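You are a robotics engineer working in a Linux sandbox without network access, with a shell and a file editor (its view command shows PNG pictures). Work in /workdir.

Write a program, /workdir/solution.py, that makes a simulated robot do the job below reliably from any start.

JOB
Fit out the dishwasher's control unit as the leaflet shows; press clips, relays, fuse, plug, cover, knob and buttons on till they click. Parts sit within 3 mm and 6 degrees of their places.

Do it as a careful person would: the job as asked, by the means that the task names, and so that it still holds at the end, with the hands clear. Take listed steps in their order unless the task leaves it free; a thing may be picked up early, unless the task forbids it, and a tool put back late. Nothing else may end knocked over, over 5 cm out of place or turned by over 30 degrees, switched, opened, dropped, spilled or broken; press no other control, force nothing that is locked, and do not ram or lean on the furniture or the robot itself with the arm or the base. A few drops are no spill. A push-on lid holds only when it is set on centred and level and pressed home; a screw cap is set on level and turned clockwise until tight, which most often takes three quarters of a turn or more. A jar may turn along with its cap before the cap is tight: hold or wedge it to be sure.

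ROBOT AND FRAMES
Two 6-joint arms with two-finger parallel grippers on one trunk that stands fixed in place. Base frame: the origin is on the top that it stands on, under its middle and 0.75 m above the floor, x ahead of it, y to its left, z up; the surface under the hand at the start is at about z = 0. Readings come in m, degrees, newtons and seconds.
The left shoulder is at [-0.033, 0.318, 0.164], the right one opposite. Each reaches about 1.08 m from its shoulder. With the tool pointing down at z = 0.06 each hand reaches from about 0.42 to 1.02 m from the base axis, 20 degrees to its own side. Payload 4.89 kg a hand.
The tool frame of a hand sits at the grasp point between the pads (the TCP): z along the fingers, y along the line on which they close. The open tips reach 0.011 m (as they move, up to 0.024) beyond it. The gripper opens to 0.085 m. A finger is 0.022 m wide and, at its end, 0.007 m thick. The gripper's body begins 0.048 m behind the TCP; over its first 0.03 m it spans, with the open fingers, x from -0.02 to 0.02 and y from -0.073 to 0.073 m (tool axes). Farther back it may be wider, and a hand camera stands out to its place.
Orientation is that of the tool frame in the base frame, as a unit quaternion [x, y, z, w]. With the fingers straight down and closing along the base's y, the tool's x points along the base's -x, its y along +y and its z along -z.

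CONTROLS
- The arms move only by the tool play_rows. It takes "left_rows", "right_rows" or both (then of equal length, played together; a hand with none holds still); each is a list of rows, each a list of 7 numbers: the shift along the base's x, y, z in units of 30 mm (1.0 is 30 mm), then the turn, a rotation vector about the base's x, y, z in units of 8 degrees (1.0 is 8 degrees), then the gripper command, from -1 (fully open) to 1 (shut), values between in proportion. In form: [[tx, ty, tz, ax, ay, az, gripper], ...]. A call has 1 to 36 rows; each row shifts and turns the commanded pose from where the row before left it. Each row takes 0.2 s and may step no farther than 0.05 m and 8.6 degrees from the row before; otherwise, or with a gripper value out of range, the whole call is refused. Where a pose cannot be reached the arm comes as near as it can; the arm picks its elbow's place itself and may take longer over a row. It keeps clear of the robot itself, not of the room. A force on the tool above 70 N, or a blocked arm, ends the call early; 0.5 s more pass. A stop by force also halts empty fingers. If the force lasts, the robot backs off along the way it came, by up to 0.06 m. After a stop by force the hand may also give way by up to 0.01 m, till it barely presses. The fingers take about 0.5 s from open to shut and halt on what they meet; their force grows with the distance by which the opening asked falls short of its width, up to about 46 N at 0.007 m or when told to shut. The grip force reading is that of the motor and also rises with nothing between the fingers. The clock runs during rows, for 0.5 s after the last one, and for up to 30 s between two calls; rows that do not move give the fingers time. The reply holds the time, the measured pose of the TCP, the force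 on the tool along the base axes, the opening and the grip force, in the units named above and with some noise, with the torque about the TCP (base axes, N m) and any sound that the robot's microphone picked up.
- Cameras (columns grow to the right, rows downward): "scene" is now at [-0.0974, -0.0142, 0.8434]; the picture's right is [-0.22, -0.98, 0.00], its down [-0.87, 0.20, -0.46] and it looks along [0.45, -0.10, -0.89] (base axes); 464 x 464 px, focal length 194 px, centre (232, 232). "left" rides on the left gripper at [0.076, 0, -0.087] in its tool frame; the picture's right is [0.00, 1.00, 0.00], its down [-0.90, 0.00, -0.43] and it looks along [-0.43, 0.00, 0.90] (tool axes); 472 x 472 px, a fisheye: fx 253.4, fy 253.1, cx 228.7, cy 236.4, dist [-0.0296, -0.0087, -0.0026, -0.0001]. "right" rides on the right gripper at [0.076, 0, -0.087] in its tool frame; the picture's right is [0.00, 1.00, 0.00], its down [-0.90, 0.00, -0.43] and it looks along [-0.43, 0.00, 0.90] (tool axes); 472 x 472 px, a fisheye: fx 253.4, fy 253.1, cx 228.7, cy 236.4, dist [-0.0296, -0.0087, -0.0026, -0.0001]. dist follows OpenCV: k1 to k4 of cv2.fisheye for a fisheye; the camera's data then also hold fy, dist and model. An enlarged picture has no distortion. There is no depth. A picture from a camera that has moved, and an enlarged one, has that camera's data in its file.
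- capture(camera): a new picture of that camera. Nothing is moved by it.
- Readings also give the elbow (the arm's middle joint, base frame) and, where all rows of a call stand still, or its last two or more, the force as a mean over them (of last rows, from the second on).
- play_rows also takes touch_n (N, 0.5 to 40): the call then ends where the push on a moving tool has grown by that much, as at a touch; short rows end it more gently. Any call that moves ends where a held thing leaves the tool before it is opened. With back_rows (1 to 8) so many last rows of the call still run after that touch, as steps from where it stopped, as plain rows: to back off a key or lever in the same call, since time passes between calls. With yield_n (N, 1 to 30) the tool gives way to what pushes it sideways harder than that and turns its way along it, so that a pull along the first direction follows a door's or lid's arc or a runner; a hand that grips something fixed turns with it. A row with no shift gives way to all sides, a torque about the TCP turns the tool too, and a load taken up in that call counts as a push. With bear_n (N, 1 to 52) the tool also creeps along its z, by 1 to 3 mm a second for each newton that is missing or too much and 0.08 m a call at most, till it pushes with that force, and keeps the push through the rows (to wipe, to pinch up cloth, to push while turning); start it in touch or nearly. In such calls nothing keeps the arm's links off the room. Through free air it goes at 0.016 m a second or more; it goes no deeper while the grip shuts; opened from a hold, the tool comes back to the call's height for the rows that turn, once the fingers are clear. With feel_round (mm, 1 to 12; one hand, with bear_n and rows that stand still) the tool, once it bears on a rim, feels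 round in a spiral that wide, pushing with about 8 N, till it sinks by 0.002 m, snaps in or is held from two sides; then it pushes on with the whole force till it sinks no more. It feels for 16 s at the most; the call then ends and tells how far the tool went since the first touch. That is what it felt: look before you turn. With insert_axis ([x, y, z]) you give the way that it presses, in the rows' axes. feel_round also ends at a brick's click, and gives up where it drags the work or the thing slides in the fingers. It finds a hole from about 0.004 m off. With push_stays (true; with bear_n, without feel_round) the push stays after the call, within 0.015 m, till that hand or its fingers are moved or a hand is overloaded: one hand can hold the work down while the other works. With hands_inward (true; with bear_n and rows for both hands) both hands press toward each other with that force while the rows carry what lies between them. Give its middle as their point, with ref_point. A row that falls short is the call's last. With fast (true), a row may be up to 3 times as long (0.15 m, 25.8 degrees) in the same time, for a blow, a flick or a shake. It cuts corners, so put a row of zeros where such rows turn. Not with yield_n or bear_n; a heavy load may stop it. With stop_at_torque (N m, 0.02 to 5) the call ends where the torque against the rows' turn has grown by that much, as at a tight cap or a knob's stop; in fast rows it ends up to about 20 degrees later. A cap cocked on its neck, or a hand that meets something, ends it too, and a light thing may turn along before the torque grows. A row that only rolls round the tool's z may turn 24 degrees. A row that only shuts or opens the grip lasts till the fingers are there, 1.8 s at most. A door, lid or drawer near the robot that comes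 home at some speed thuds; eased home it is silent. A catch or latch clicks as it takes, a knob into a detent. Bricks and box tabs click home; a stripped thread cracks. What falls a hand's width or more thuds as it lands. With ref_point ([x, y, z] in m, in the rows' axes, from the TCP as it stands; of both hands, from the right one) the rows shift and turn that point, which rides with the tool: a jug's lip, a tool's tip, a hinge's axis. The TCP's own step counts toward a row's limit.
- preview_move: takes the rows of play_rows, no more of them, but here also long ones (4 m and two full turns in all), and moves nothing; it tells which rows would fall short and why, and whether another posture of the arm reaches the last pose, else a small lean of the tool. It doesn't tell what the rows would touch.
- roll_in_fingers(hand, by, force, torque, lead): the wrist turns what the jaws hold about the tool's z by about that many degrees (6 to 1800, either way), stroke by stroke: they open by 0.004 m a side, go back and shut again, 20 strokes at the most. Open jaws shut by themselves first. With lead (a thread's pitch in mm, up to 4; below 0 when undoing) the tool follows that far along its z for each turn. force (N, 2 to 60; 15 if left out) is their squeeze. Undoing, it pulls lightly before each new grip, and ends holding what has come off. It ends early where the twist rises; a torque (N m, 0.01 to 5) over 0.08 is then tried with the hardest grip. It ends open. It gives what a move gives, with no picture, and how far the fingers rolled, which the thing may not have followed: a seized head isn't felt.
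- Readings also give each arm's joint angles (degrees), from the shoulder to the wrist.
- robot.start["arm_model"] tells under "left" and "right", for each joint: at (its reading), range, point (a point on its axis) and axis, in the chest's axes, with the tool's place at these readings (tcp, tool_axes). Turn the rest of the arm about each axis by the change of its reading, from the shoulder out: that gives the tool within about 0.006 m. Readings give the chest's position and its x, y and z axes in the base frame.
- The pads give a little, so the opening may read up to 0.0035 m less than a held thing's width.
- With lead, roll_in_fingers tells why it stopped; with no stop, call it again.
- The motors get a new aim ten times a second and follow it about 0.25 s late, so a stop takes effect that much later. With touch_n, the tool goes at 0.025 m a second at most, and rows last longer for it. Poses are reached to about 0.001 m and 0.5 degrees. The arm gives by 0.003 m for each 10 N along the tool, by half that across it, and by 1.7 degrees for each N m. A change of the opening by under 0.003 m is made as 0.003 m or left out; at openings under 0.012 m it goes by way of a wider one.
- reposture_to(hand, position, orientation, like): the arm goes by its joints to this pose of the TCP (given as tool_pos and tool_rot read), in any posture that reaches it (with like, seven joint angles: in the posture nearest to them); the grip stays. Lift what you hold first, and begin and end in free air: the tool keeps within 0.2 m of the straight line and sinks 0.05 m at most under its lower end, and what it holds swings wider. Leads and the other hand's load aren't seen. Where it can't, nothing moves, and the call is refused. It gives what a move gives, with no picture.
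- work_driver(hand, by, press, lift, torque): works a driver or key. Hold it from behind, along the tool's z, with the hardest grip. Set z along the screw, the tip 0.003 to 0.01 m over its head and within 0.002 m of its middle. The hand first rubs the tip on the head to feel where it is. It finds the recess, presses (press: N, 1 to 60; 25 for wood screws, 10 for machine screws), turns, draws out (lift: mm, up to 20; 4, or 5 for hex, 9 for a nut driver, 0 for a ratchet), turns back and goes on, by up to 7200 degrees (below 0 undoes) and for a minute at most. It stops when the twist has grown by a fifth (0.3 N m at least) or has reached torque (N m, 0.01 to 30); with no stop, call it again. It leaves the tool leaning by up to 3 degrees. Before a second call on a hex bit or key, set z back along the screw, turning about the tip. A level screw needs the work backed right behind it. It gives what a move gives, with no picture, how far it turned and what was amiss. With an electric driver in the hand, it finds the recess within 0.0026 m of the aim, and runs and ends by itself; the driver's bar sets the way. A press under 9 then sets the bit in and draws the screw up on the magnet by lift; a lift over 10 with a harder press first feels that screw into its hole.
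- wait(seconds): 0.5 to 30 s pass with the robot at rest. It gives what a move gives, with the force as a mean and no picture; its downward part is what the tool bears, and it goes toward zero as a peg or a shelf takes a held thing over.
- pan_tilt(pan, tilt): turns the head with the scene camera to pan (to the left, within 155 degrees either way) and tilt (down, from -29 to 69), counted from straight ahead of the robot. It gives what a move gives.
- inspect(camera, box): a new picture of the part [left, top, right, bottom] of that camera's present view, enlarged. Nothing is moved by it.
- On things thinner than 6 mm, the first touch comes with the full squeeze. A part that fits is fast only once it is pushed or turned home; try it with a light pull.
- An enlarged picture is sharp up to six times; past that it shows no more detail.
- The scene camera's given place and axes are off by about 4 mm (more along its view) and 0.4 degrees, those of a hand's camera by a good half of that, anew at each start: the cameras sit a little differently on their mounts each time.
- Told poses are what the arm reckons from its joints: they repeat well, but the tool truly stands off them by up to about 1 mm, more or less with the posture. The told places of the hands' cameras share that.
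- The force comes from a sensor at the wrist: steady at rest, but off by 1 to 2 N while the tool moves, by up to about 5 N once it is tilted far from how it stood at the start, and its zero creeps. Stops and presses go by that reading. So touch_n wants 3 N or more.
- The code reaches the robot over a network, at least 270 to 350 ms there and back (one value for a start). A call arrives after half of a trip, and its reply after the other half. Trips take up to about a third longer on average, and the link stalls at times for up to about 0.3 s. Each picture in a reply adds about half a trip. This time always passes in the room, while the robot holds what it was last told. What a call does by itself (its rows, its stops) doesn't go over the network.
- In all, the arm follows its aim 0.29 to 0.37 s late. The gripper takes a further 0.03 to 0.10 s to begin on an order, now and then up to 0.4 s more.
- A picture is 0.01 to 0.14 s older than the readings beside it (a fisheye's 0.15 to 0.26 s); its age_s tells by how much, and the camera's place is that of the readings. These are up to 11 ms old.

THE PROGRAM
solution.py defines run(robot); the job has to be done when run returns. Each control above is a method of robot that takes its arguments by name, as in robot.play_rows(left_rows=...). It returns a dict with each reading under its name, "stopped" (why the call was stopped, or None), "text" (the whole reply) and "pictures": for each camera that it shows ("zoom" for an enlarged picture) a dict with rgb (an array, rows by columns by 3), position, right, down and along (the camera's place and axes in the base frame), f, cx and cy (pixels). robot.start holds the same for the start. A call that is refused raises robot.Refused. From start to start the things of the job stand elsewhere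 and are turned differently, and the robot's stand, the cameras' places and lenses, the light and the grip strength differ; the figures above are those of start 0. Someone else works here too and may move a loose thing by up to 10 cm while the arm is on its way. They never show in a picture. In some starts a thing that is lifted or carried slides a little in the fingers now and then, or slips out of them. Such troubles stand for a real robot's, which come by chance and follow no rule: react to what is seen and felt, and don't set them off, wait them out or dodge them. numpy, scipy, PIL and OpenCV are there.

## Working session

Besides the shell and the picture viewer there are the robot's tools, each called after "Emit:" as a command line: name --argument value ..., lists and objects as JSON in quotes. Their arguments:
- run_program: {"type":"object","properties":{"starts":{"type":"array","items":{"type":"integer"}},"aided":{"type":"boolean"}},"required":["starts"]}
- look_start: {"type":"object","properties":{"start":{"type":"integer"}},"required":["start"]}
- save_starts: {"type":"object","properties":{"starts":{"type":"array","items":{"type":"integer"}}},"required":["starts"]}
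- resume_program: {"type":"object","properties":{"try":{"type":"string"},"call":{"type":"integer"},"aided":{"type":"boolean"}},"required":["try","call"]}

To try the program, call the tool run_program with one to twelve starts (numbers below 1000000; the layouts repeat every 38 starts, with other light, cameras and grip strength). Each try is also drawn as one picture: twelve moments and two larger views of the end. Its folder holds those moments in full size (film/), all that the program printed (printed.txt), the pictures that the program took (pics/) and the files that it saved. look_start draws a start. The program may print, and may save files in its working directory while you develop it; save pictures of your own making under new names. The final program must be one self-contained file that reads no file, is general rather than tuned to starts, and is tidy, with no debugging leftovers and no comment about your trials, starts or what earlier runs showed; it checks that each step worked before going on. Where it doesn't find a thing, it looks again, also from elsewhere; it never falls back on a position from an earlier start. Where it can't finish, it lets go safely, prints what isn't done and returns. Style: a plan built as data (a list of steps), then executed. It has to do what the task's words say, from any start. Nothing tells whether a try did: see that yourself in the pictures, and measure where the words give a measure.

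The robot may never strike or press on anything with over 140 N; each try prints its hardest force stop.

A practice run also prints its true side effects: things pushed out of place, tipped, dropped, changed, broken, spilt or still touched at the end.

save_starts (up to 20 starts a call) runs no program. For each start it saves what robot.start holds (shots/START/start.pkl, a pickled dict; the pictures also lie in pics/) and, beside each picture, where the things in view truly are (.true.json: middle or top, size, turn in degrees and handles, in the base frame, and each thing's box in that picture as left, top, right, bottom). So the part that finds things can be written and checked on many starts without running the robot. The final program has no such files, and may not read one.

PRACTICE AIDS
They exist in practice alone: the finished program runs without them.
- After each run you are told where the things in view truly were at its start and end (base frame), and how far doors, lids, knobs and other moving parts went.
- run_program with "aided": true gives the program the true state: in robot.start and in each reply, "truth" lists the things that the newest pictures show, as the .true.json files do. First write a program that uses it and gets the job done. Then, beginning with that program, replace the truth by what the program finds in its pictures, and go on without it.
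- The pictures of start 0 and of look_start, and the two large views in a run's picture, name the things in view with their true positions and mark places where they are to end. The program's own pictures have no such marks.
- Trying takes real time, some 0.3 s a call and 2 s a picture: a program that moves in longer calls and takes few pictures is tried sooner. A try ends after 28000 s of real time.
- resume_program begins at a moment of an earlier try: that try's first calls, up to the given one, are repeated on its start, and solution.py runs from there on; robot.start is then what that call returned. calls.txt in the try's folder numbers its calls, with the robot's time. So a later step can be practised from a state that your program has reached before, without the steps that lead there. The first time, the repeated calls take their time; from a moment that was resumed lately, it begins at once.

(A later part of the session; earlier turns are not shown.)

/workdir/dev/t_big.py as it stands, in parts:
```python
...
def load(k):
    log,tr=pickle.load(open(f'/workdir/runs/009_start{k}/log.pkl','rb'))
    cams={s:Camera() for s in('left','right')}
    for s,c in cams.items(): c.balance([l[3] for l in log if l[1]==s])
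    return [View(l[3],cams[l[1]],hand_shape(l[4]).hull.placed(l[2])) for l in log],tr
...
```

```bash
cd /workdir && cat src/d_vision.py src/e_search.py src/f_arm.py
```

```text
# ------------------------------------------------------------------ vision

def told_pose(picture):
    axes = np.array([picture['right'], picture['down'], picture['along']]).T
    return pose(picture['position'], Rotation.from_matrix(axes).as_matrix())


class Camera:
    """What is known of a hand's camera: how it sits on its mount, and how it renders colours."""

    def __init__(self):
        self.mount_error, self.grey, self.hue_shift = np.eye(4), np.full(3, 100.0), 0.0

    def hsv(self, rgb):
        hsv = cv2.cvtColor(np.float32(rgb / self.grey), cv2.COLOR_RGB2HSV)
        hsv[..., 0] = (hsv[..., 0] + self.hue_shift + 30) % 360 - 30
        return hsv

    def balance(self, pictures):
        """Takes the grey table and the wooden board in the pictures as colour references."""
        pixels = np.vstack([np.float32(picture['rgb'])[::4, ::4].reshape(-1, 3) for picture in pictures])
        dull = (np.ptp(pixels, axis=1) < 0.3 * pixels.max(1)) & (pixels.mean(1) > 40)
        self.grey, self.hue_shift = np.median(pixels[dull], axis=0), 0.0
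        hue, saturation, value = self.hsv(pixels[None])[0].T
        self.hue_shift = 31 - np.median(hue[(np.abs(hue - 31) < 15) & (saturation > 0.3) & (value > 0.8)])


class View:
    """An enlarged (undistorted) picture, with its camera and what was in the way."""

    def __init__(self, picture, camera, screen=Hull([])):
        self.rgb = np.asarray(picture['rgb'], np.float32)
        self.camera, self.screen = camera, screen
        self.told = told_pose(picture)
        self.pose = self.told @ camera.mount_error
        self.focal = float(picture['f'])
        self.centre = np.array([picture['cx'], picture['cy']]) - 0.5
        self.tone = cv2.GaussianBlur(np.sqrt(self.rgb + 12) * 16, (0, 0), 0.8)

    def signs(self):
        """Per pixel: how well it fits each colour, then the doubled direction of an edge through it."""
        hsv = self.camera.hsv(cv2.GaussianBlur(self.rgb, (0, 0), 1.0))
        softness = np.float32([3, 0.12, 0.3])
        colours = [np.clip(np.minimum(hsv - low, high - hsv) / softness + 0.5, 0, 1).prod(2)
                   for low, high in np.float32(list(COLOURS.values())).transpose(0, 2, 1)]
        dx, dy = (cv2.Sobel(self.tone, -1, *order, scale=1 / 8) for order in ((1, 0), (0, 1)))
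        doubled = np.dstack([(dy * dy - dx * dx).sum(2), -2 * (dx * dy).sum(2)])
        strength = np.clip((np.sqrt(np.linalg.norm(doubled, axis=2)) - 1.8) / 4, 0, 1)
        thin = cv2.Canny(np.int16(dx * 100), np.int16(dy * 100), 100, 120, L2gradient=True) > 0
        return np.dstack(colours + [unit(doubled) * (strength * thin)[..., None]])

    @property
    def eye(self):
        return self.pose[:3, 3]

    def project(self, points, camera=None):
        local = apply(inv(self.pose if camera is None else camera), points)
        return local[..., :2] / np.maximum(local[..., 2:], 1e-3) * self.focal + self.centre

    def shows(self, points, border=4):
        pixels = self.project(points)
        inside = ((pixels > border) & (pixels < np.array(self.rgb.shape[1::-1]) - 1 - border)).all(-1)
        inside[inside] = ~self.screen.hides(points[inside], self.eye, skin=-1.0 * MM)
        return inside

    def pixel_size(self, points):
        return (points - self.eye) @ self.pose[:3, 2] / self.focal

    def edge_normals(self, points, ways):
        along = unit(self.project(points + ways * MM) - self.project(points))
        return np.c_[-along[:, 1], along[:, 0]]

    def find_edges(self, points, ways, reach):
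        """For each model edge point: the pixel of the best image edge near it, its normal and its strength."""
        pixels, normals = self.project(points), self.edge_normals(points, ways)
        span = max(reach / np.median(self.pixel_size(points)), 2.0)
        steps = np.arange(-np.ceil(span) - 1.5, np.ceil(span) + 1.6, 0.5)
        profile = 0
        for aside in (-1.5, 0, 1.5):
            grid = (pixels + aside * normals[:, ::-1] * [1, -1])[:, None] + normals[:, None] * steps[:, None]
            profile += cv2.remap(self.tone, *np.float32(grid).transpose(2, 0, 1), cv2.INTER_LINEAR,
                                 borderMode=cv2.BORDER_REPLICATE) / 3
        slope, steps = np.linalg.norm(profile[:, 2:] - profile[:, :-2], axis=2), steps[1:-1]
        peaks = np.where((slope[:, 1:-1] >= slope[:, :-2]) & (slope[:, 1:-1] > slope[:, 2:]), slope[:, 1:-1], 0)
        best = np.argmax(np.sqrt(peaks) * np.exp(-0.5 * (steps[1:-1] / span) ** 2), axis=1)
        rows = np.arange(len(points))
        before, peak, after = (slope[rows, best + k] for k in range(3))
        offset = steps[best + 1] + 0.25 * np.clip((after - before) / np.maximum(2 * peak - before - after, 1e-6), -1, 1)
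        return pixels + normals * offset[:, None], normals, np.clip((peaks[rows, best] - 2.0) / 5.0, 0, 1)


def match_edges(shape, frame, view, reach):
    """The model's visible edge points, paired with the edges that the view shows near them."""
    seen, points = shape.edges_facing(apply(inv(frame), view.eye))
    seen[seen] = view.shows(apply(frame, points[seen]))
    if seen.sum() < 6:
        return None
    world = apply(frame, points[seen])
    found, normals, strength = view.find_edges(world, shape.edges[seen, 3:6] @ frame[:3, :3].T, reach)
    return points[seen], found, normals * view.pixel_size(world)[:, None], strength


def refine(shape, frame, views, reaches=(3, 2, 1.2, 0.8, 0.6), stiff=(0, 0, 0, 0, 0, 0), calibrate=False):
    """Fits a pose to the edges in the views; returns it with the share of edges that agree.

    stiff holds the shifts along, and the turns about, the base axes to the first
    guess (1 is nearly fixed). With calibrate, the views' common camera error is
    fitted too and is left in the views.
    """
    pivot, start = pose(apply(frame, shape.middle)), frame
    scale = np.r_[[MM] * 3, [MM / shape.radius] * 3, [MM] * 3, [MM / 0.2] * 3]
    prior = np.r_[np.array(stiff) * 40 + 0.05, [0.3] * 6][:12 if calibrate else 6]
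    cameras, state, agree = [view.pose for view in views], np.zeros(12), 0.0

    def unpack(values):
        values = values * scale
        return pivot @ twist(values[:6]) @ inv(pivot) @ start, [c @ twist(values[6:]) for c in cameras]

    def misfit(values):
        placed, seen_from = unpack(values)
        return np.concatenate([((view.project(apply(placed, match[0]), camera) - match[1]) * match[2]).sum(1)
                               for view, camera, match in zip(views, seen_from, matches) if match]) / MM

    for reach in reaches:
        matches = [match_edges(shape, frame, view, reach * MM) for view in views]
        if not any(matches):
            return start, 0.0
        strength = np.concatenate([match[3] for match in matches if match])
        error = misfit(state)
        jacobian = np.array([misfit(state + 0.01 * step) - error for step in np.eye(12)[:len(prior)]]).T / 0.01
        change = np.zeros(len(prior))
        for _ in range(5):
            weight = strength / (1 + ((error + jacobian @ change) / (0.4 * reach)) ** 2) ** 2
            normal = jacobian.T @ (jacobian * weight[:, None]) + np.diag(prior ** 2)
            change = -np.linalg.solve(normal, jacobian.T @ (error * weight) + prior ** 2 * state[:len(prior)])
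        state[:len(prior)] += change
        frame, seen_from = unpack(state)
        for view, camera in zip(views, seen_from):
            view.pose = camera
        agree = np.mean(strength * np.exp(-0.5 * ((error + jacobian @ change) / max(0.4, 0.5 * reach)) ** 2))
    return frame, agree


# ------------------------------------------------------------------ search

class Evidence:
    """A view's signs, blurred, without the places that other things account for."""

    def __init__(self, view, blur, others):
        self.view, self.scale = view, 0.5 ** np.clip(np.floor(np.log2(blur / 1.2)), 0, 3)
        maps = cv2.resize(view.signs, None, fx=self.scale, fy=self.scale, interpolation=cv2.INTER_AREA)
        self.open = np.ones(maps.shape[:2], np.float32)
        for corners in others:
            pixels = (view.project(corners) + 0.5) * self.scale - 0.5
            if np.all(view.pixel_size(corners) > 0) and np.abs(pixels).max() < 1e4:
                cv2.fillConvexPoly(self.open, cv2.convexHull(np.int32(pixels * 16)), 0, shift=4)
        maps = cv2.GaussianBlur(maps * self.open[..., None], (0, 0), blur * self.scale)
        edges = maps[..., -2:] * np.sqrt(2 * np.pi) * blur
        maps[..., -2:] = edges / np.maximum(np.linalg.norm(edges, axis=2, keepdims=True), 1)
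        self.maps = np.pad(np.dstack([maps, np.ones_like(self.open)]), ((1, 1), (1, 1), (0, 0)))

    def cells(self, x, y):
        """The maps' rows and columns for the sight lines (x, y, 1) of the camera."""
        gain, (left, top) = self.view.focal * self.scale, (self.view.centre + 0.5) * self.scale + 1
        return (np.clip(y * gain + float(top), 0, self.maps.shape[0] - 1).astype(int),
                np.clip(x * gain + float(left), 0, self.maps.shape[1] - 1).astype(int))

    def tally(self, clues, frames):
        """For each pose: the edges' sum and count, and the colours' sum and count."""
        edges, faces = clues
        local = np.float32(inv(self.view.pose) @ frames)
        rot, at = local[:, :3, :3], local[:, :3, 3:]
        eyes = -(at * rot).sum(1)

        def sight_lines(points):
            x, y, z = (rot @ points.T + at).transpose(1, 0, 2)
            return x / np.maximum(z, 0.01), y / np.maximum(z, 0.01)

        def facing(points, normals):
            return eyes @ normals.T - (points * normals).sum(1)

        x, y = sight_lines(edges[:, :3])
        way = rot @ edges[:, 3:6].T
        dx, dy = way[:, 0] - x * way[:, 2], way[:, 1] - y * way[:, 2]
        a, b = facing(edges[:, :3], edges[:, 6:9]), facing(edges[:, :3], edges[:, 9:12])
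        cosine, sine, inside = self.maps[..., -3:][self.cells(x, y)].transpose(2, 0, 1)
        weight = np.where(edges[:, 12] > 0, a * b < 0, np.maximum(a, b) > 0) * inside
        length = dx * dx + dy * dy
        along = (cosine * (dx * dx - dy * dy) + sine * 2 * dx * dy) / (length + 0.05)
        cells = self.cells(*sight_lines(faces[:, :3]))
        share = np.maximum(facing(faces[:, :3], faces[:, 3:6]), 0) / np.linalg.norm(eyes, axis=1, keepdims=True)
        share *= self.maps[..., -1][cells]
        fits = self.maps[(*cells, faces[:, 7].astype(int))]
        return np.array([(along * weight).sum(1), weight.sum(1), (fits * share).sum(1), share.sum(1)])


def rate(shape, frames, views, tolerance, others=()):
    """How well each of many poses fits the views' edges and colours, give or take the tolerance."""
    clues = shape.clues(100 if len(frames) > 20000 else 400)
    middles = frames[:, :3, :3] @ shape.middle + frames[:, :3, 3]
    sums = np.zeros((4, len(frames)))
    for view in views:
        size = np.maximum(view.pixel_size(middles), 1e-6)
        off_centre = np.abs(view.project(middles) - len(view.rgb) / 2).max(1)
        near = np.flatnonzero(off_centre < len(view.rgb) / 2 + 0.5 * shape.radius / size)
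        if len(near):
            evidence = Evidence(view, max(tolerance / np.median(size[near]), 0.7), others)
            for batch in np.array_split(near, len(near) // 400 + 1):
                sums[:, batch] += evidence.tally(clues, frames[batch])
    return sums[0] / (sums[1] + 0.15 * len(clues[0])) + 0.5 * sums[2] / (sums[3] + 0.1 * len(clues[1]))


def best_apart(shape, frames, scores, count, distance, angle):
    """The best poses that are unlike each other."""
    chosen = []
    for frame in frames[np.argsort(-scores)[:count * 60]]:
        if len(chosen) < count and not any(shape.alike(frame, other, distance, angle) for other in chosen):
            chosen.append(frame)
    return np.array(chosen)


def scatter(shape, frames, count, spread, sway):
    """So many random poses about each of the frames; spread and sway go by the base's axes."""
    random = np.random.default_rng(len(frames) + count)
    frames = np.repeat(frames, count, axis=0)
    amount = np.tile(np.linspace(0, 1.3, count), len(frames) // count)[:, None]
    middles = frames[:, :3, :3] @ shape.middle + frames[:, :3, 3] + random.normal(size=(len(frames), 3)) * spread * amount
    spins = Rotation.from_rotvec(random.normal(size=(len(frames), 3)) * sway * amount)
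    return frames_of(shape, spins.as_matrix() @ frames[:, :3, :3], middles)


def frames_of(shape, rots, middles):
    """The poses that have these turns and put the shape's middle at these points."""
    frames = np.tile(np.eye(4), (len(middles), 1, 1))
    frames[:, :3, :3], frames[:, :3, 3] = rots, middles - rots @ shape.middle
    return frames


def judge(shape, frame, views):
    """The share of the shape's visible faces that show their colour."""
    fits = []
    for view in views:
        faces = shape.faces[shape.faces_facing(apply(inv(frame), view.eye))]
        faces = faces[view.shows(apply(frame, faces[:, :3]))]
        column, row = np.rint(view.project(apply(frame, faces[:, :3]))).astype(int).T
        fits += view.signs[row, column, faces[:, 7].astype(int)].tolist()
    return np.mean(fits) if fits else 0.0


def search(shape, frames, views, tolerances, others=(), rise=1.0, keep=16):
    """Narrows many guesses down to a few poses that fit the views, the best first.

    rise tells how freely the poses may leave their height and level on the way.
    """
    for tolerance in np.array(tolerances) * MM:
        sway = min(tolerance / shape.radius * 1.3, 0.25)
        for again in (True, False):
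            scores = rate(shape, frames, views, tolerance, others)
            frames = best_apart(shape, frames, scores, keep, 3 * tolerance, max(12, np.degrees(2 * sway)))
            if again or tolerance > tolerances[-1] * MM:
                frames = scatter(shape, frames, 60, np.array([1, 1, rise]) * tolerance * 0.7,
                                 np.array([rise, rise, 1]) * sway * 0.7)
    return frames


# -------------------------------------------------------------------- arms

WIDEST = 0.085
CAMERA_ON_TOOL = pose([0.076, 0, -0.087], np.array([[0, 1, 0], [-0.9036, 0, -0.4284], [-0.4284, 0, 0.9036]]).T)


class Chain:
    """The joints of one arm."""

    def __init__(self, model, chest):
        self.used = [i for i, axis in enumerate(model['axis']) if any(axis)]
        self.zero = np.array(model['at'])[self.used]
        self.low, self.high = np.array(model['range'])[self.used].T
        self.points = np.array(model['point'])[self.used] + chest
        self.axes = unit(np.array(model['axis'])[self.used])
        axes = Rotation.from_matrix(np.array(model['tool_axes']).T).as_matrix()
        self.tool = pose(np.array(model['tcp']) + chest, axes)

    def forward(self, joints):
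        """The tool's pose, and a point and the axis of each joint."""
        turns = Rotation.from_rotvec(self.axes * (joints - self.zero)[:, None], degrees=True).as_matrix()
        frame, points, axes = np.eye(4), [], []
        for point, axis, rot in zip(self.points, self.axes, turns):
            points.append(apply(frame, point))
            axes.append(frame[:3, :3] @ axis)
            frame = frame @ pose(point - rot @ point, rot)
        return frame @ self.tool, np.array(points), np.array(axes)

    def solve(self, goal, margin=5.0):
        """The joint angles for a tool pose, elbow up, or None if it is out of reach."""
        joints = np.array([heading(goal[:3, 3] - self.points[0]) * self.axes[0, 2], 0, 110, 110, 90, 0])
        tool, _, axes = self.forward(joints)
        joints[5] = axes[5, 2] * (heading(goal[:3, 1]) - heading(tool[:3, 1]))
        for _ in range(25):
            tool, points, axes = self.forward(joints)
            gap, spin = between(tool, goal)
            if np.linalg.norm(gap) < 1e-4 and np.linalg.norm(spin) < 0.02:
                joints[5] = (joints[5] + 180) % 360 - 180
                inside = np.all(joints > self.low + margin) and np.all(joints < self.high - margin)
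                return joints if inside and 20 < joints[4] < 160 else None
            jacobian = np.hstack([np.cross(axes, tool[:3, 3] - points), axes]).T
            step = np.degrees(np.linalg.lstsq(jacobian, np.r_[gap, np.radians(spin)], rcond=1e-4)[0])
            joints = joints + step * min(1, 25 / np.abs(step).max())
        return None


def straight(start, goal, step=0.04, angle=7.0):
    """The poses that lead straight from start to goal, a row's length apart."""
    gap, spin = between(start, goal)
    count = int(max(1, np.ceil(np.linalg.norm(gap) / step), np.ceil(np.linalg.norm(spin) / angle)))
    return [pose(start[:3, 3] + gap * t, Rotation.from_rotvec(spin * t, degrees=True).as_matrix() @ start[:3, :3])
            for t in np.arange(1, count + 1) / count]


class Arm:
    """One arm with its gripper and camera: what it reads, and its plain moves."""

    def __init__(self, robot, side):
        self.robot, self.side = robot, side
        self.chain = Chain(robot.start['arm_model'][side], np.array(robot.start['chest position']))
        self.lens = robot.start['pictures'][side]
        self.mount_error = np.eye(4)
        self.opening = WIDEST
        self.note(robot.start)

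    def note(self, reply):
        self.reply = reply
        self.tool = pose(reply[self.side + '_tool_pos'], Rotation.from_quat(reply[self.side + '_tool_rot']).as_matrix())
        self.joints = np.array(reply[self.side + '_joint angles'])[self.chain.used]
        self.gap = reply[self.side + '_finger_gap']
        self.force = np.array(reply[self.side + '_force'])

    def rows(self, poses):
        steps = [between(a, b) for a, b in zip([self.tool] + poses, poses)]
        grip = float(np.clip(1 - 2 * self.opening / WIDEST, -1, 1))
        return {self.side + '_rows': [[*(gap / 0.03).tolist(), *(spin / 8).tolist(), grip] for gap, spin in steps]}

    def play(self, poses, **options):
        """Moves through the poses; returns why it was stopped, if it was."""
        for first in range(0, len(poses), 36):
            self.note(self.robot.play_rows(**self.rows(poses[first:first + 36]), **options))
            if self.reply['stopped']:
                break
        return self.reply['stopped']

    def reaches(self, poses):
        """Whether the robot itself says that it can move through the poses."""
        every = int(np.ceil(len(poses) / 36))
        try:
            return 'every row is in reach' in self.robot.preview_move(**self.rows(poses[::-every][::-1]))
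        except self.robot.Refused:
            return False

    def sweep(self, start, goal):
        """The poses from start to goal, turning the way round that the wrist allows."""
        first, last = self.chain.solve(start, margin=-5), self.chain.solve(goal)
        if first is None or last is None:
            return None
        if np.array_equal(start[:3, :3], self.tool[:3, :3]):
            first[5] += 360 * round((self.joints[5] - first[5]) / 360)
        way = np.linspace(0, 1, 2 + int(np.abs(last - first).max() / 30))[1:-1]
        stops = [start] + [pose(start[:3, 3] * (1 - t) + goal[:3, 3] * t,
                                self.chain.forward(first + t * (last - first))[0][:3, :3]) for t in way] + [goal]
        return [step for a, b in zip(stops, stops[1:]) for step in straight(a, b)]

    def set_opening(self, opening):
        self.opening = opening
        self.play([self.tool] * 3)

    def picture(self, point, radius):
        """An enlarged picture of the ball about a point."""
        local = apply(inv(self.tool @ CAMERA_ON_TOOL), point)
        ball = local + radius * np.vstack([np.eye(3), -np.eye(3)])
        off_axis = np.arctan2(np.hypot(ball[:, 0], ball[:, 1]), ball[:, 2])[:, None]
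        bent = off_axis * (1 + self.lens['dist'][0] * off_axis ** 2 + self.lens['dist'][1] * off_axis ** 4)
        pixels = unit(ball[:, :2]) * bent * self.lens['f'] + [self.lens['cx'], self.lens['cy']]
        width = len(self.lens['rgb'])
        size = int(np.clip(np.ptp(pixels, axis=0).max(), width / 6, width * 0.7))
        left, top = np.clip((pixels.min(0) + pixels.max(0) - size) / 2, 0, width - size).astype(int).tolist()
        return self.robot.inspect(camera=self.side, box=[left, top, left + size, top + size])['pictures']['zoom']
```

```bash
cd /workdir && cat solution.py && cat dev/t_big.py dev/t_small.py
```

```text
import sys; sys.path.insert(0,'/workdir/dev')
from core import *
import pickle
np.set_printoptions(suppress=True,linewidth=200,precision=2)
def run(robot):
    L,R=Arm(robot,'left'),Arm(robot,'right')
    log=[]
    def go(a,T,still=2):
        p=a.sweep(a.tool,T)
        if p is None: print('no ik',T[:3,3]); return False
        if not a.reaches(p): print('not reached',a.side,T[:3,3]); return False
        s=a.play(p+[T]*still)
        if s: print('stopped',s)
        return True
    def shot(a,tag,P,rad):
        log.append((tag,a.side,a.tool.copy(),a.picture(np.array(P),rad),a.gap))
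    tr={t['name']:t for t in robot.start['truth']}
    go(R,shift(.38,-.42,.32)@DOWN)
    for P in ((.2,-.42,0),(.4,-.42,0)): shot(R,'survey',P,.15)
    go(L,shift(.38,.25,.32)@DOWN)
    for P in ((.2,.25,0),(.4,.25,0)): shot(L,'survey',P,.15)
    go(R,shift(.38,-.2,.32)@DOWN)
    for P in ((.2,-.2,0),(.4,-.2,0)): shot(R,'survey',P,.15)
    go(R,shift(.4,-.62,.32)@DOWN)
    go(L,shift(.38,.03,.32)@DOWN)
    for P in ((.2,.03,0),(.4,.03,0)): shot(L,'survey',P,.15)
    pickle.dump((log,robot.start['truth']),open('log.pkl','wb'))
    if 'control housing' not in tr: return
    h=tr['control housing']; b=tr['control unit parts board']
    H=shift(*h['centre'][:2],.009)@turn('z',h['yaw']); N=shift(*b['centre'][:2])@turn('z',b['yaw'])@HOUSING_ON_BOARD
    if abs(h['yaw']-171)>1.5: return
    for s,f in ((1,0),(-1,0),(1,180),(-1,180)):
        G=shift(0,s*.062,.010+.0235)@turn('z',f)@DOWN
        if all(L.chain.solve(X@G) is not None for X in (H,N)): break
    up=shift(z=.06)
    L.opening=.022; go(L,up@H@G)
    for k in range(3):
        T=up@H@G; print('err',between(T,L.tool)[0]*1000,between(T,L.tool)[1]); L.play([T]*2)
    for k in range(3):
        T=L.tool.copy(); L.play([T]*2); print('still',between(T,L.tool)[0]*1000,between(T,L.tool)[1])
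    print(L.play(straight(L.tool,H@G,.005),touch_n=6)); print('err',between(H@G,L.tool)[0]*1000)
    L.set_opening(0); print(L.reply['text'])
    L.play(straight(L.tool,up@H@G,.01)+[up@H@G]*3); print(L.reply['text'])
    go(L,up@N@G)
    print(L.play(straight(L.tool,shift(z=-.003)@N@G,.005),touch_n=5)); print('err',between(N@G,L.tool)[0]*1000); print(L.reply['text'])
    L.set_opening(.022); L.play(straight(L.tool,up@up@N@G))
import sys,pickle,time; sys.path.insert(0,'/workdir/dev')
from core import *
np.set_printoptions(suppress=True,linewidth=200,precision=1)
def load(k):
    log,tr=pickle.load(open(f'/workdir/runs/009_start{k}/log.pkl','rb'))
    cams={s:Camera() for s in('left','right')}
    for s,c in cams.items(): c.balance([l[3] for l in log if l[1]==s])
    return [View(l[3],cams[l[1]],hand_shape(l[4]).hull.placed(l[2])) for l in log],tr
def grid(shape,xs,ys,z,yaws,step):
    P=np.array([[x,y,z+shape.middle[2]] for x in np.arange(*xs,step) for y in np.arange(*ys,step)])
    return np.vstack([frames_of(shape,turn('z',a)[None,:3,:3],P) for a in yaws])
S={'board':(board_shape(),(.22,.42),(-.25,.1),0,np.arange(-100,-79,2.5),0),'leaflet':(leaflet_shape(),(.5,.75),(-.4,.2),0,np.arange(-110,-69,3),0),'cover':(cover_shape(),(.1,.5),(-.55,.35),.009,np.arange(0,360,10),.5),'housing':(housing_shape(),(.1,.5),(-.55,.35),.007,np.arange(0,360,10),.5),'card':(card_shape(),(.1,.5),(-.55,.4),.012,np.arange(0,360,10),.7)}
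if __name__=='__main__':
  for k in (1,4,7,13,16,22,26,35):
    vs,tr=load(k)
    for n,(sh,xs,ys,z,yaws,rise) in S.items():
        t0=time.time(); F=search(sh,grid(sh,xs,ys,z,yaws,.012),vs,(8,5,3),rise=rise,keep=10); t1=time.time()
        sc=rate(sh,F,vs,.003)
        f,ag=refine(sh,F[0],vs,(5,4,3,2),stiff=(0,0,0,0,0,0) if rise else (0,0,1,1,1,0))
        t=[t for t in tr if n in t['name']][0]
        print(k,n.ljust(8),'%.1fs'%(t1-t0),(sc[:3]*100).round(),'err',(apply(f,sh.middle)-t['centre'])*1000,round((heading(f[:3,0])-t['yaw']+180)%360-180,1),'tilt',round(lean(f[:3,2]),1),t['tilt'],'ag %.2f col %.2f'%(ag,judge(sh,f,vs)))
from t_big import *
P={'blue r':Block((28,17,28),(22,10),'blue'),'orange':Block((28,21,31),(18,14),'orange'),'fuse':Block((24,13,25),(19,7),'yellow'),'plug':Block((16,20,24),(10,14),'purple'),
'knob':Cap(32,20,'grey'),'green':Cap(18,15,'green'),'red':Cap(18,15,'red'),'clip':Cap(15,14,'white')}
for k in (1,4,7,13,16,22,26,35):
    vs,tr=load(k); big={}; out=[]
    for n,(sh,xs,ys,z,yaws,rise) in S.items():
        F=search(sh,grid(sh,xs,ys,z,yaws,.012),vs,(8,5,3),rise=rise,keep=10)
        f,ag=refine(sh,F[0],vs,(5,4,3,2),stiff=(0,0,0,0,0,0) if rise else (0,0,1,1,1,0)); big[n]=(sh,f)
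        t=[t for t in tr if n in t['name']][0]
        out.append('%s %.0f %.1f %.0f %.2f %.2f'%(n[:4],np.linalg.norm(apply(f,sh.middle)-t['centre'])*1000,(heading(f[:3,0])-t['yaw']+180)%360-180,lean(f[:3,2])-t['tilt'],ag,judge(sh,f,vs)))
    print(k,' | '.join(out)); out=[]; t0=time.time()
    hull=Hull.joined([sh.hull.placed(f) for sh,f in big.values()])
    G=np.array([[x,y,0] for x in np.arange(.08,.6,.004) for y in np.arange(-.6,.45,.004)])
    top=np.zeros(len(G))
    for n in('board',):
        sh,f=big[n]; top[sh.hull.placed(f).distance(G+[0,0,.004])<0]=.009
    G[:,2]=top
    for n,sh in P.items():
        others=[apply(f,np.vstack([s.lower,s.upper])) for b,f in big.values() for s in b.solids if s.colour not in('wood','black','green') or s.colour==sh.colour if not s.flat and (b is not big['board'][0])]
        M=G+[0,0,sh.size.min()/2]; c=np.zeros(len(M))
        for v in vs:
            e=Evidence(v,3,others); l=apply(inv(v.pose),M)
            c=np.maximum(c,e.maps[...,list(COLOURS).index(sh.colour)][e.cells(l[:,0]/l[:,2],l[:,1]/l[:,2])])
        M=M[c>.35]
        rots=[np.eye(4)]+[turn('z',a)@turn('x',90) for a in range(0,360,45)]+([] if sh.is_round else [turn('z',a) for a in (45,90,135)])
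        if len(M)>5000: rots=rots[:1]
        F=search(sh,np.vstack([frames_of(sh,r[None,:3,:3],M) for r in rots]),vs,(3,2),others,rise=1,keep=24)
        sc=rate(sh,F,vs,.002,others); ch=[]
        for f,s_ in zip(F,sc):
            m=apply(f,sh.middle)
            if all(np.linalg.norm(m-o[0])>.013 for o in ch): ch.append((m,s_))
        T=[t['centre'] for t in tr if n in t['name']]
        out.append(n+' '+','.join('%.0f:%.0f'%(s_*100,min(np.linalg.norm((m-t)[:2]) for t in T)*1000) for m,s_ in ch[:len(T)+1]))
    print('   ',' | '.join(out),'%.0fs'%(time.time()-t0))
```

```bash
cd /workdir && python -c "
import pickle
t=pickle.load(open('truth.pkl','rb'))
print(type(t)); 
k=list(t)[0] if isinstance(t,dict) else 0
for x in (t[k].values() if isinstance(t[k],dict) else t[k]): print(x)
"; ls v | head -80; ls runs; ls shots/0 shots/0/pics
```

```text
<class 'dict'>
{'name': 'control housing', 'centre': [0.268, -0.12, 0.028], 'size': [0.22, 0.13, 0.038], 'yaw': -90.0, 'tilt': 0, 'foot_top_z': [0.009, 0.047], 'box': [354, 82, 465, 180]}
{'name': 'circuit card', 'centre': [0.263, 0.145, 0.044], 'size': [0.17, 0.112, 0.053], 'yaw': 93.0, 'tilt': 0, 'foot_top_z': [0.017, 0.07], 'box': [448, 117, 496, 187]}
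{'name': 'white clip', 'centre': [0.356, -0.372, 0.016], 'size': [0.015, 0.015, 0.014], 'yaw': 59.0, 'tilt': 0, 'foot_top_z': [0.009, 0.023], 'box': [288, 159, 300, 170]}
{'name': 'white clip', 'centre': [0.434, -0.37, 0.007], 'size': [0.015, 0.015, 0.014], 'yaw': -37.0, 'tilt': 0, 'foot_top_z': [0.0, 0.014], 'box': [285, 204, 295, 214]}
{'name': 'blue relay', 'centre': [0.413, 0.189, 0.018], 'size': [0.028, 0.017, 0.028], 'yaw': 73.0, 'tilt': 90, 'foot_top_z': [0.009, 0.026], 'box': [470, 206, 480, 220]}
{'name': 'blue relay', 'centre': [0.469, -0.082, 0.009], 'size': [0.028, 0.017, 0.028], 'yaw': -68.0, 'tilt': 90, 'foot_top_z': [0.0, 0.017], 'box': [404, 220, 417, 236]}
{'name': 'orange relay', 'centre': [0.452, -0.188, 0.011], 'size': [0.028, 0.021, 0.031], 'yaw': 105.0, 'tilt': 90, 'foot_top_z': [0.0, 0.021], 'box': [369, 212, 385, 232]}
{'name': 'fuse', 'centre': [0.471, -0.008, 0.007], 'size': [0.024, 0.013, 0.025], 'yaw': 65.0, 'tilt': 90, 'foot_top_z': [0.0, 0.013], 'box': [424, 223, 435, 236]}
{'name': 'coding plug', 'centre': [0.385, -0.128, 0.023], 'size': [0.016, 0.02, 0.024], 'yaw': -90.0, 'tilt': 0, 'foot_top_z': [0.011, 0.035], 'box': [402, 186, 415, 200]}
{'name': 'control cover', 'centre': [0.268, -0.375, 0.036], 'size': [0.22, 0.13, 0.053], 'yaw': -90.0, 'tilt': 0, 'foot_top_z': [0.009, 0.062], 'box': [221, 64, 381, 162]}
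{'name': 'program knob', 'centre': [0.385, -0.21, 0.019], 'size': [0.032, 0.032, 0.02], 'yaw': -90.0, 'tilt': 0, 'foot_top_z': [0.009, 0.029], 'box': [365, 177, 386, 199]}
{'name': 'green button', 'centre': [0.385, -0.28, 0.017], 'size': [0.018, 0.018, 0.015], 'yaw': -90.0, 'tilt': 0, 'foot_top_z': [0.009, 0.024], 'box': [337, 179, 349, 191]}
{'name': 'red button', 'centre': [0.452, -0.312, 0.008], 'size': [0.018, 0.018, 0.015], 'yaw': -47.0, 'tilt': 180, 'foot_top_z': [0.0, 0.015], 'box': [315, 213, 326, 225]}
{'name': 'teal napkin', 'centre': [0.42, -0.605, 0.019], 'corners': [[0.496, -0.645, 0.008], [0.415, -0.513, 0.004], [0.327, -0.591, 0.01], [0.414, -0.694, 0.024]], 'top_z': 0.062, 'own_corners': [[0.491, -0.613, 0.002], [0.465, -0.687, 0.001], [0.424, -0.636, 0.049], [0.442, -0.522, 0.001]], 'lies_open': 0.26, 'box': [103, 143, 207, 242]}
{'name': 'control unit leaflet', 'centre': [0.62, -0.128, 0.133], 'size': [0.398, 0.193, 0.265], 'yaw': -88.0, 'tilt': 0, 'foot_top_z': [0.0, 0.265], 'box': [283, 244, 489, 423]}
{'name': 'control unit parts board', 'centre': [0.31, -0.13, 0.009], 'size': [0.73, 0.23, 0.017], 'yaw': -90.0, 'tilt': 0, 'foot_top_z': [0.0, 0.017], 'box': [214, 65, 499, 220]}
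a.png
b.png
003_start0
004_start0
005_start0
006_start0
007_start0
008_start1
009_start1
009_start13
009_start16
009_start22
009_start26
009_start35
009_start4
009_start7
shots/0:
pics
start.pkl

shots/0/pics:
000_left.json
000_left.png
000_left.true.json
000_right.json
000_right.png
000_right.true.json
000_scene.json
000_scene.png
000_scene.true.json
```

View /workdir/start0/pics/000_scene.png

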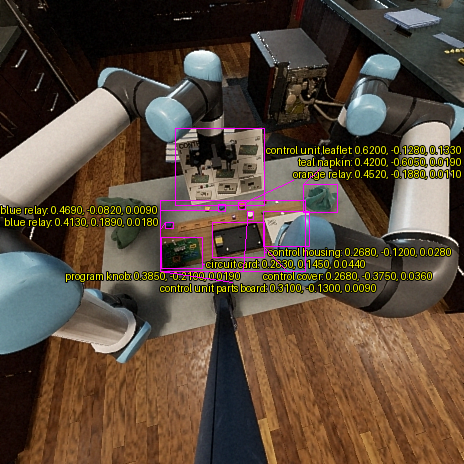

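```bash
cd /workdir && cat mont.py && ls runs/009_start1 runs/009_start1/pics | head -40 && cat runs/009_start1/printed.txt | head -40 && python mont.py v/a.png 4 0.9 $(ls runs/009_start13/pics/*zoom*.png | head -8)
```

```text
import sys
from PIL import Image
def mont(files,out,cols,scale=1.0):
    ims=[Image.open(f).convert('RGB') for f in files]
    ims=[i.resize((int(i.width*scale),int(i.height*scale)),Image.LANCZOS) for i in ims]
    w=max(i.width for i in ims);h=max(i.height for i in ims)
    rows=(len(ims)+cols-1)//cols
    M=Image.new('RGB',(w*cols,h*rows))
    for k,i in enumerate(ims): M.paste(i,((k%cols)*w,(k//cols)*h))
    M.save(out)
if __name__=='__main__':
    mont(sys.argv[4:],sys.argv[1],int(sys.argv[2]),float(sys.argv[3]))
runs/009_start1:
calls.txt
film
film.png
log.pkl
pics
printed.txt
solution.py

runs/009_start1/pics:
000_left.json
000_left.png
000_right.json
000_right.png
000_scene.json
000_scene.png
003_zoom.json
003_zoom.png
004_zoom.json
004_zoom.png
008_zoom.json
008_zoom.png
009_zoom.json
009_zoom.png
012_zoom.json
012_zoom.png
013_zoom.json
013_zoom.png
020_zoom.json
020_zoom.png
021_zoom.json
021_zoom.png
err [-0.1   0.84 -1.7 ] [ 0.33 -0.14  0.17]
err [-0.3   0.24  0.4 ] [-0.24 -0.1   0.17]
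err [-0.1   0.24  0.2 ] [-0.31  0.48 -0.4 ]
still [0. 0. 0.] [0. 0. 0.]
still [0. 0. 0.] [0. 0. 0.]
still [0. 0. 0.] [0. 0. 0.]
None
err [ 0.4  -0.26  0.8 ]
clock: 40.5
left_tool_pos: [0.2214, -0.0763, 0.0433]
left_tool_rot: [0.997, -0.078, 0.001, 0.0]
left_force: [-1.6, 1.1, 2.2]
left_mean force: [-1.19, 0.36, 0.85]
left_ft_torque: [0.07, 0.15, -0.02]
left_finger_gap: 0.0059
left_finger_force: 51.3
left_joint angles: [57.1, 18.2, 0.0, 117.9, 136.1, 90.0, -131.8]
left_elbow: [0.1259, 0.305, 0.5681]
right_tool_pos: [0.4002, -0.6207, 0.3195]
right_tool_rot: [-0.004, 1.0, 0.0, -0.004]
right_force: [0.0, 0.4, -0.3]
right_mean force: [0.01, 0.51, -0.03]
right_ft_torque: [-0.06, 0.0, 0.0]
right_finger_gap: 0.0851
right_finger_force: 0.0
right_joint angles: [-50.2, -16.3, 0.0, 107.8, 91.3, 90.3, -50.7]
right_elbow: [-0.011, -0.3242, 0.5721]
left joints allow a turn about the tool's z of: [40.0, -300.0]
chest position: [-0.0001, -0.0, 0.1641]
chest axes: [[1.0, 0.0, 0.0], [0.0, 1.0, 0.0], [0.0, 0.0, 1.0]]
head pan, tilt: [-2.9, 60.8]
clock: 43.3
left_tool_pos: [0.2217, -0.0765, 0.1023]
left_tool_rot: [0.997, -0.078, 0.0, 0.001]
left_force: [-0.7, 0.3, -6.5]
left_mean force: [-0.63, 0.34, -6.45]
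left_ft_torque: [-0.41, 0.08, -0.01]
left_finger_gap: 0.0059
left_finger_force: 51.5
left_joint angles: [57.1, 12.3, 0.0, 114.6, 126.9, 89.9, -131.8]
```

View /workdir/v/a.png

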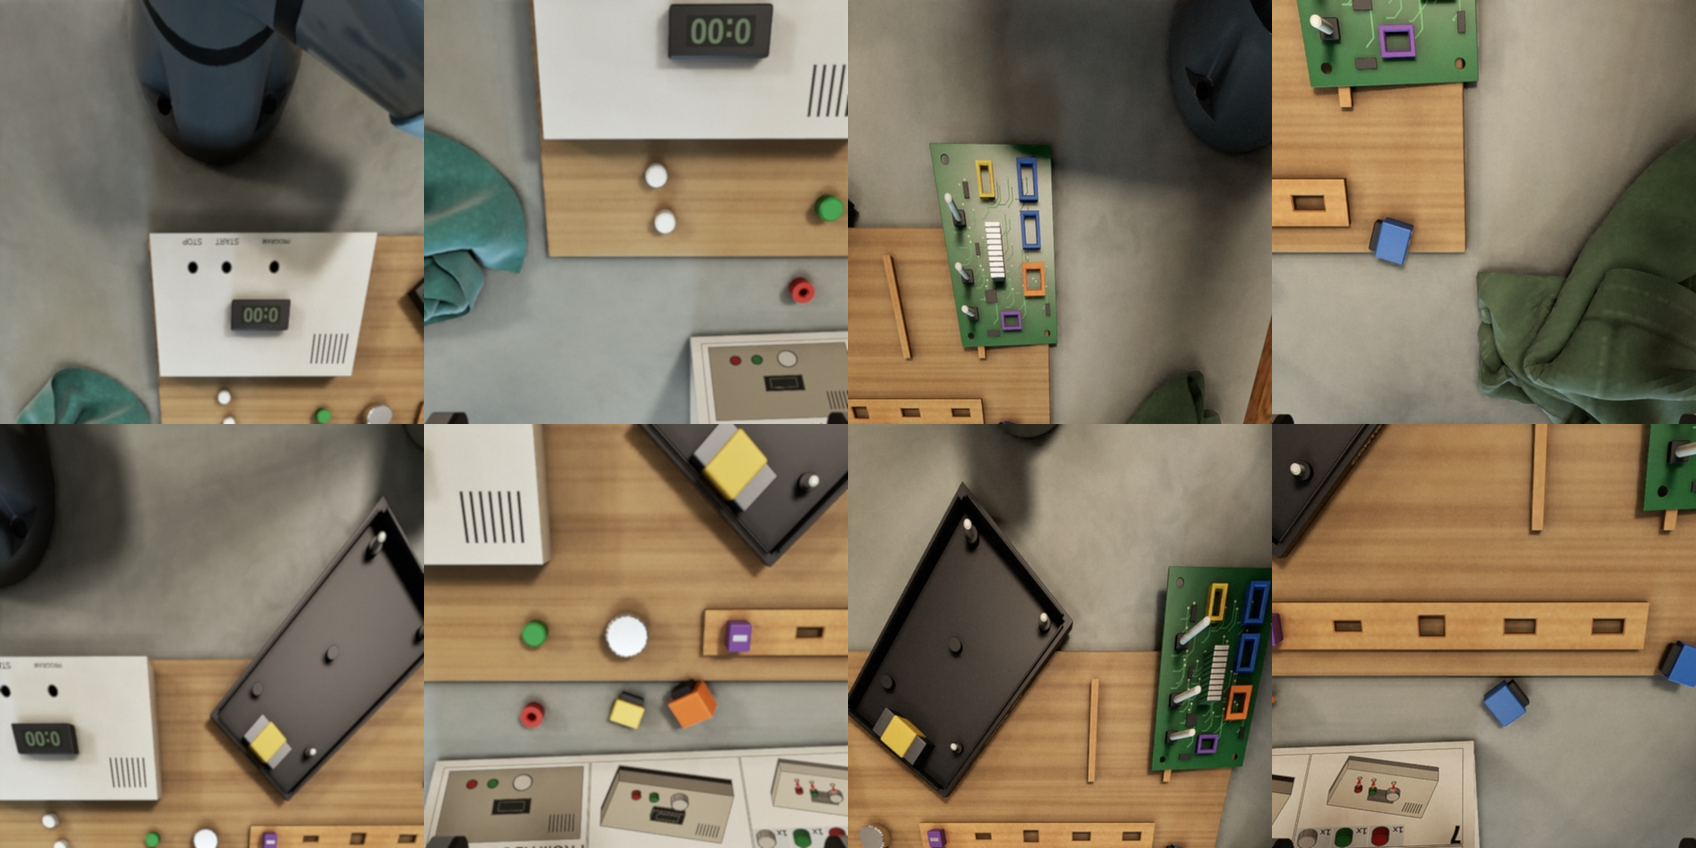

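```bash
cd /workdir && cat runs/009_start1/calls.txt | head -40; python -c "
import pickle
log=pickle.load(open('runs/007_start0/log.pkl','rb'))
for i,l in enumerate(log): print(i,l[0],l[1],l[2][:3,3].round(3),round(l[3]['f']))
"; ls dev
```

```text
1 0.2 s preview_move
2 3.1 s play_rows
3 3.4 s inspect
4 3.9 s inspect
5 4.4 s preview_move
6 7.0 s play_rows
7 7.3 s inspect
8 7.7 s inspect
9 8.2 s preview_move
10 10.8 s play_rows
11 11.1 s inspect
12 11.6 s inspect
13 12.1 s preview_move
14 15.8 s play_rows
15 16.1 s preview_move
16 18.7 s play_rows
17 19.0 s inspect
18 19.4 s inspect
19 19.9 s preview_move
20 27.3 s play_rows
21 28.6 s play_rows
22 30.0 s play_rows
23 31.3 s play_rows
24 32.7 s play_rows
25 34.0 s play_rows
26 35.4 s play_rows
27 38.8 s play_rows
28 40.5 s play_rows
29 43.3 s play_rows
30 43.6 s preview_move
31 47.9 s play_rows
32 51.5 s play_rows
33 53.2 s play_rows
34 54.8 s play_rows
0 card left [0.339 0.145 0.153] 358
1 card left [0.339 0.145 0.153] 666
2 card left [0.339 0.145 0.153] 664
3 card left [0.338 0.245 0.153] 224
4 card left [0.338 0.245 0.153] 643
5 card left [0.338 0.245 0.153] 507
6 card left [0.338 0.045 0.153] 224
7 card left [0.338 0.045 0.153] 514
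8 card left [0.338 0.045 0.153] 646
9 card left [0.219 0.145 0.153] 575
10 card left [0.219 0.145 0.153] 1028
11 card left [0.219 0.145 0.153] 1027
12 card left [0.338 0.145 0.273] 624
13 card left [0.338 0.145 0.273] 1094
14 card left [0.338 0.145 0.273] 1091
15 card left [0.263 0.112 0.133] 516
16 card left [0.263 0.112 0.133] 999
17 card left [0.263 0.112 0.133] 858
18 card left [0.363 0.222 0.153] 224
19 card left [0.363 0.222 0.153] 723
20 card left [0.363 0.222 0.153] 427
21 card left [0.314 0.254 0.152] 211
22 card left [0.314 0.254 0.152] 808
23 card left [0.314 0.254 0.152] 501
24 card left [0.264 0.179 0.131] 512
25 card left [0.264 0.179 0.131] 859
26 card left [0.264 0.179 0.131] 989
27 card left [0.299 0.161 0.131] 514
28 card left [0.299 0.161 0.131] 922
29 card left [0.299 0.161 0.131] 927
30 card left [0.264 0.103 0.111] 427
31 card left [0.264 0.103 0.111] 752
32 card left [0.264 0.103 0.111] 824
33 housing left [ 0.345 -0.121  0.191] 297
34 housing left [ 0.345 -0.121  0.191] 586
35 housing left [ 0.345 -0.121  0.191] 588
36 housing left [ 0.214 -0.121  0.152] 414
37 housing left [ 0.214 -0.121  0.152] 785
38 housing left [ 0.214 -0.121  0.152] 780
39 housing left [ 0.269 -0.175  0.171] 457
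40 housing left [ 0.269 -0.175  0.171] 936
41 housing left [ 0.269 -0.175  0.171] 776
42 housing left [ 0.269 -0.068  0.171] 456
43 housing left [ 0.269 -0.068  0.171] 766
44 housing left [ 0.269 -0.068  0.171] 940
45 housing left [ 0.328 -0.148  0.171] 429
46 housing left [ 0.328 -0.148  0.171] 745
47 housing left [ 0.328 -0.148  0.171] 892
48 board left [ 0.431 -0.002  0.177] 110
49 board left [ 0.431 -0.002  0.177] 648
50 board left [ 0.431 -0.002  0.177] 648
51 board left [ 0.341 -0.002  0.148] 293
52 board left [ 0.341 -0.002  0.148] 753
53 board left [ 0.341 -0.002  0.148] 757
54 board left [ 0.386 -0.026  0.148] 288
55 board left [ 0.386 -0.026  0.148] 850
56 board left [ 0.386 -0.026  0.148] 629
57 blue left [ 0.546 -0.083  0.09 ] 1002
58 blue left [ 0.466 -0.084  0.09 ] 1446
59 blue left [ 0.525 -0.003  0.09 ] 975
60 blue left [ 0.525 -0.163  0.09 ] 974
61 orange left [ 0.528 -0.189  0.092] 1022
62 orange left [ 0.448 -0.189  0.092] 1446
63 orange left [ 0.509 -0.109  0.092] 975
64 orange left [ 0.508 -0.27   0.092] 974
65 fuse left [ 0.547 -0.01   0.088] 1007
66 fuse left [ 0.468 -0.009  0.088] 1446
67 fuse left [0.527 0.07  0.088] 991
68 fuse left [ 0.527 -0.089  0.088] 974
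69 plug left [ 0.462 -0.129  0.104] 1017
70 plug left [ 0.381 -0.129  0.104] 1448
71 plug left [ 0.441 -0.05   0.104] 978
72 plug left [ 0.441 -0.209  0.104] 974
73 knob left [ 0.461 -0.212  0.1  ] 1007
74 knob left [ 0.381 -0.211  0.1  ] 1430
75 knob left [ 0.441 -0.131  0.1  ] 972
76 knob left [ 0.441 -0.291  0.1  ] 964
77 cover right [ 0.344 -0.376  0.223] 305
78 cover right [ 0.344 -0.376  0.223] 631
79 cover right [ 0.344 -0.265  0.223] 219
80 cover right [ 0.344 -0.265  0.223] 525
81 cover right [ 0.318 -0.38   0.222] 419
82 cover right [ 0.318 -0.38   0.222] 790
83 cover right [ 0.288 -0.332  0.203] 445
84 cover right [ 0.288 -0.332  0.203] 890
85 cover right [ 0.331 -0.338  0.203] 411
86 cover right [ 0.331 -0.338  0.203] 794
87 cover right [ 0.267 -0.301  0.303] 452
88 cover right [ 0.267 -0.301  0.303] 816
89 cover right [ 0.367 -0.301  0.222] 213
90 cover right [ 0.367 -0.301  0.222] 502
91 green right [ 0.461 -0.282  0.099] 1249
92 green right [ 0.381 -0.282  0.099] 1730
93 green right [ 0.44  -0.201  0.1  ] 1200
94 green right [ 0.441 -0.361  0.1  ] 1206
95 red right [ 0.528 -0.313  0.09 ] 1228
96 red right [ 0.448 -0.314  0.091] 1757
97 red right [ 0.507 -0.233  0.09 ] 1200
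98 red right [ 0.507 -0.394  0.09 ] 1190
99 clip right [ 0.509 -0.371  0.089] 1249
100 clip right [ 0.43  -0.371  0.09 ] 1757
101 clip right [ 0.489 -0.291  0.09 ] 1211
102 clip right [ 0.49  -0.451  0.089] 1187
103 hand right [ 0.35  -0.151  0.279] 764
104 hand right [ 0.35  -0.151  0.279] 764
105 leaflet right [ 0.45  -0.621  0.249] 470
M0.npy
__pycache__
arm0.py
ba0.py
ba1.py
ba2.py
basic.py
cal0_left.npy
cal0_right.npy
calL.npy
calR.npy
colstat.py
core.py
d_card.py
d_housing.py
d_rest.py
d_small.py
dims.py
orth.py
scan.py
t_big.py
t_small.py
vis0.py
```

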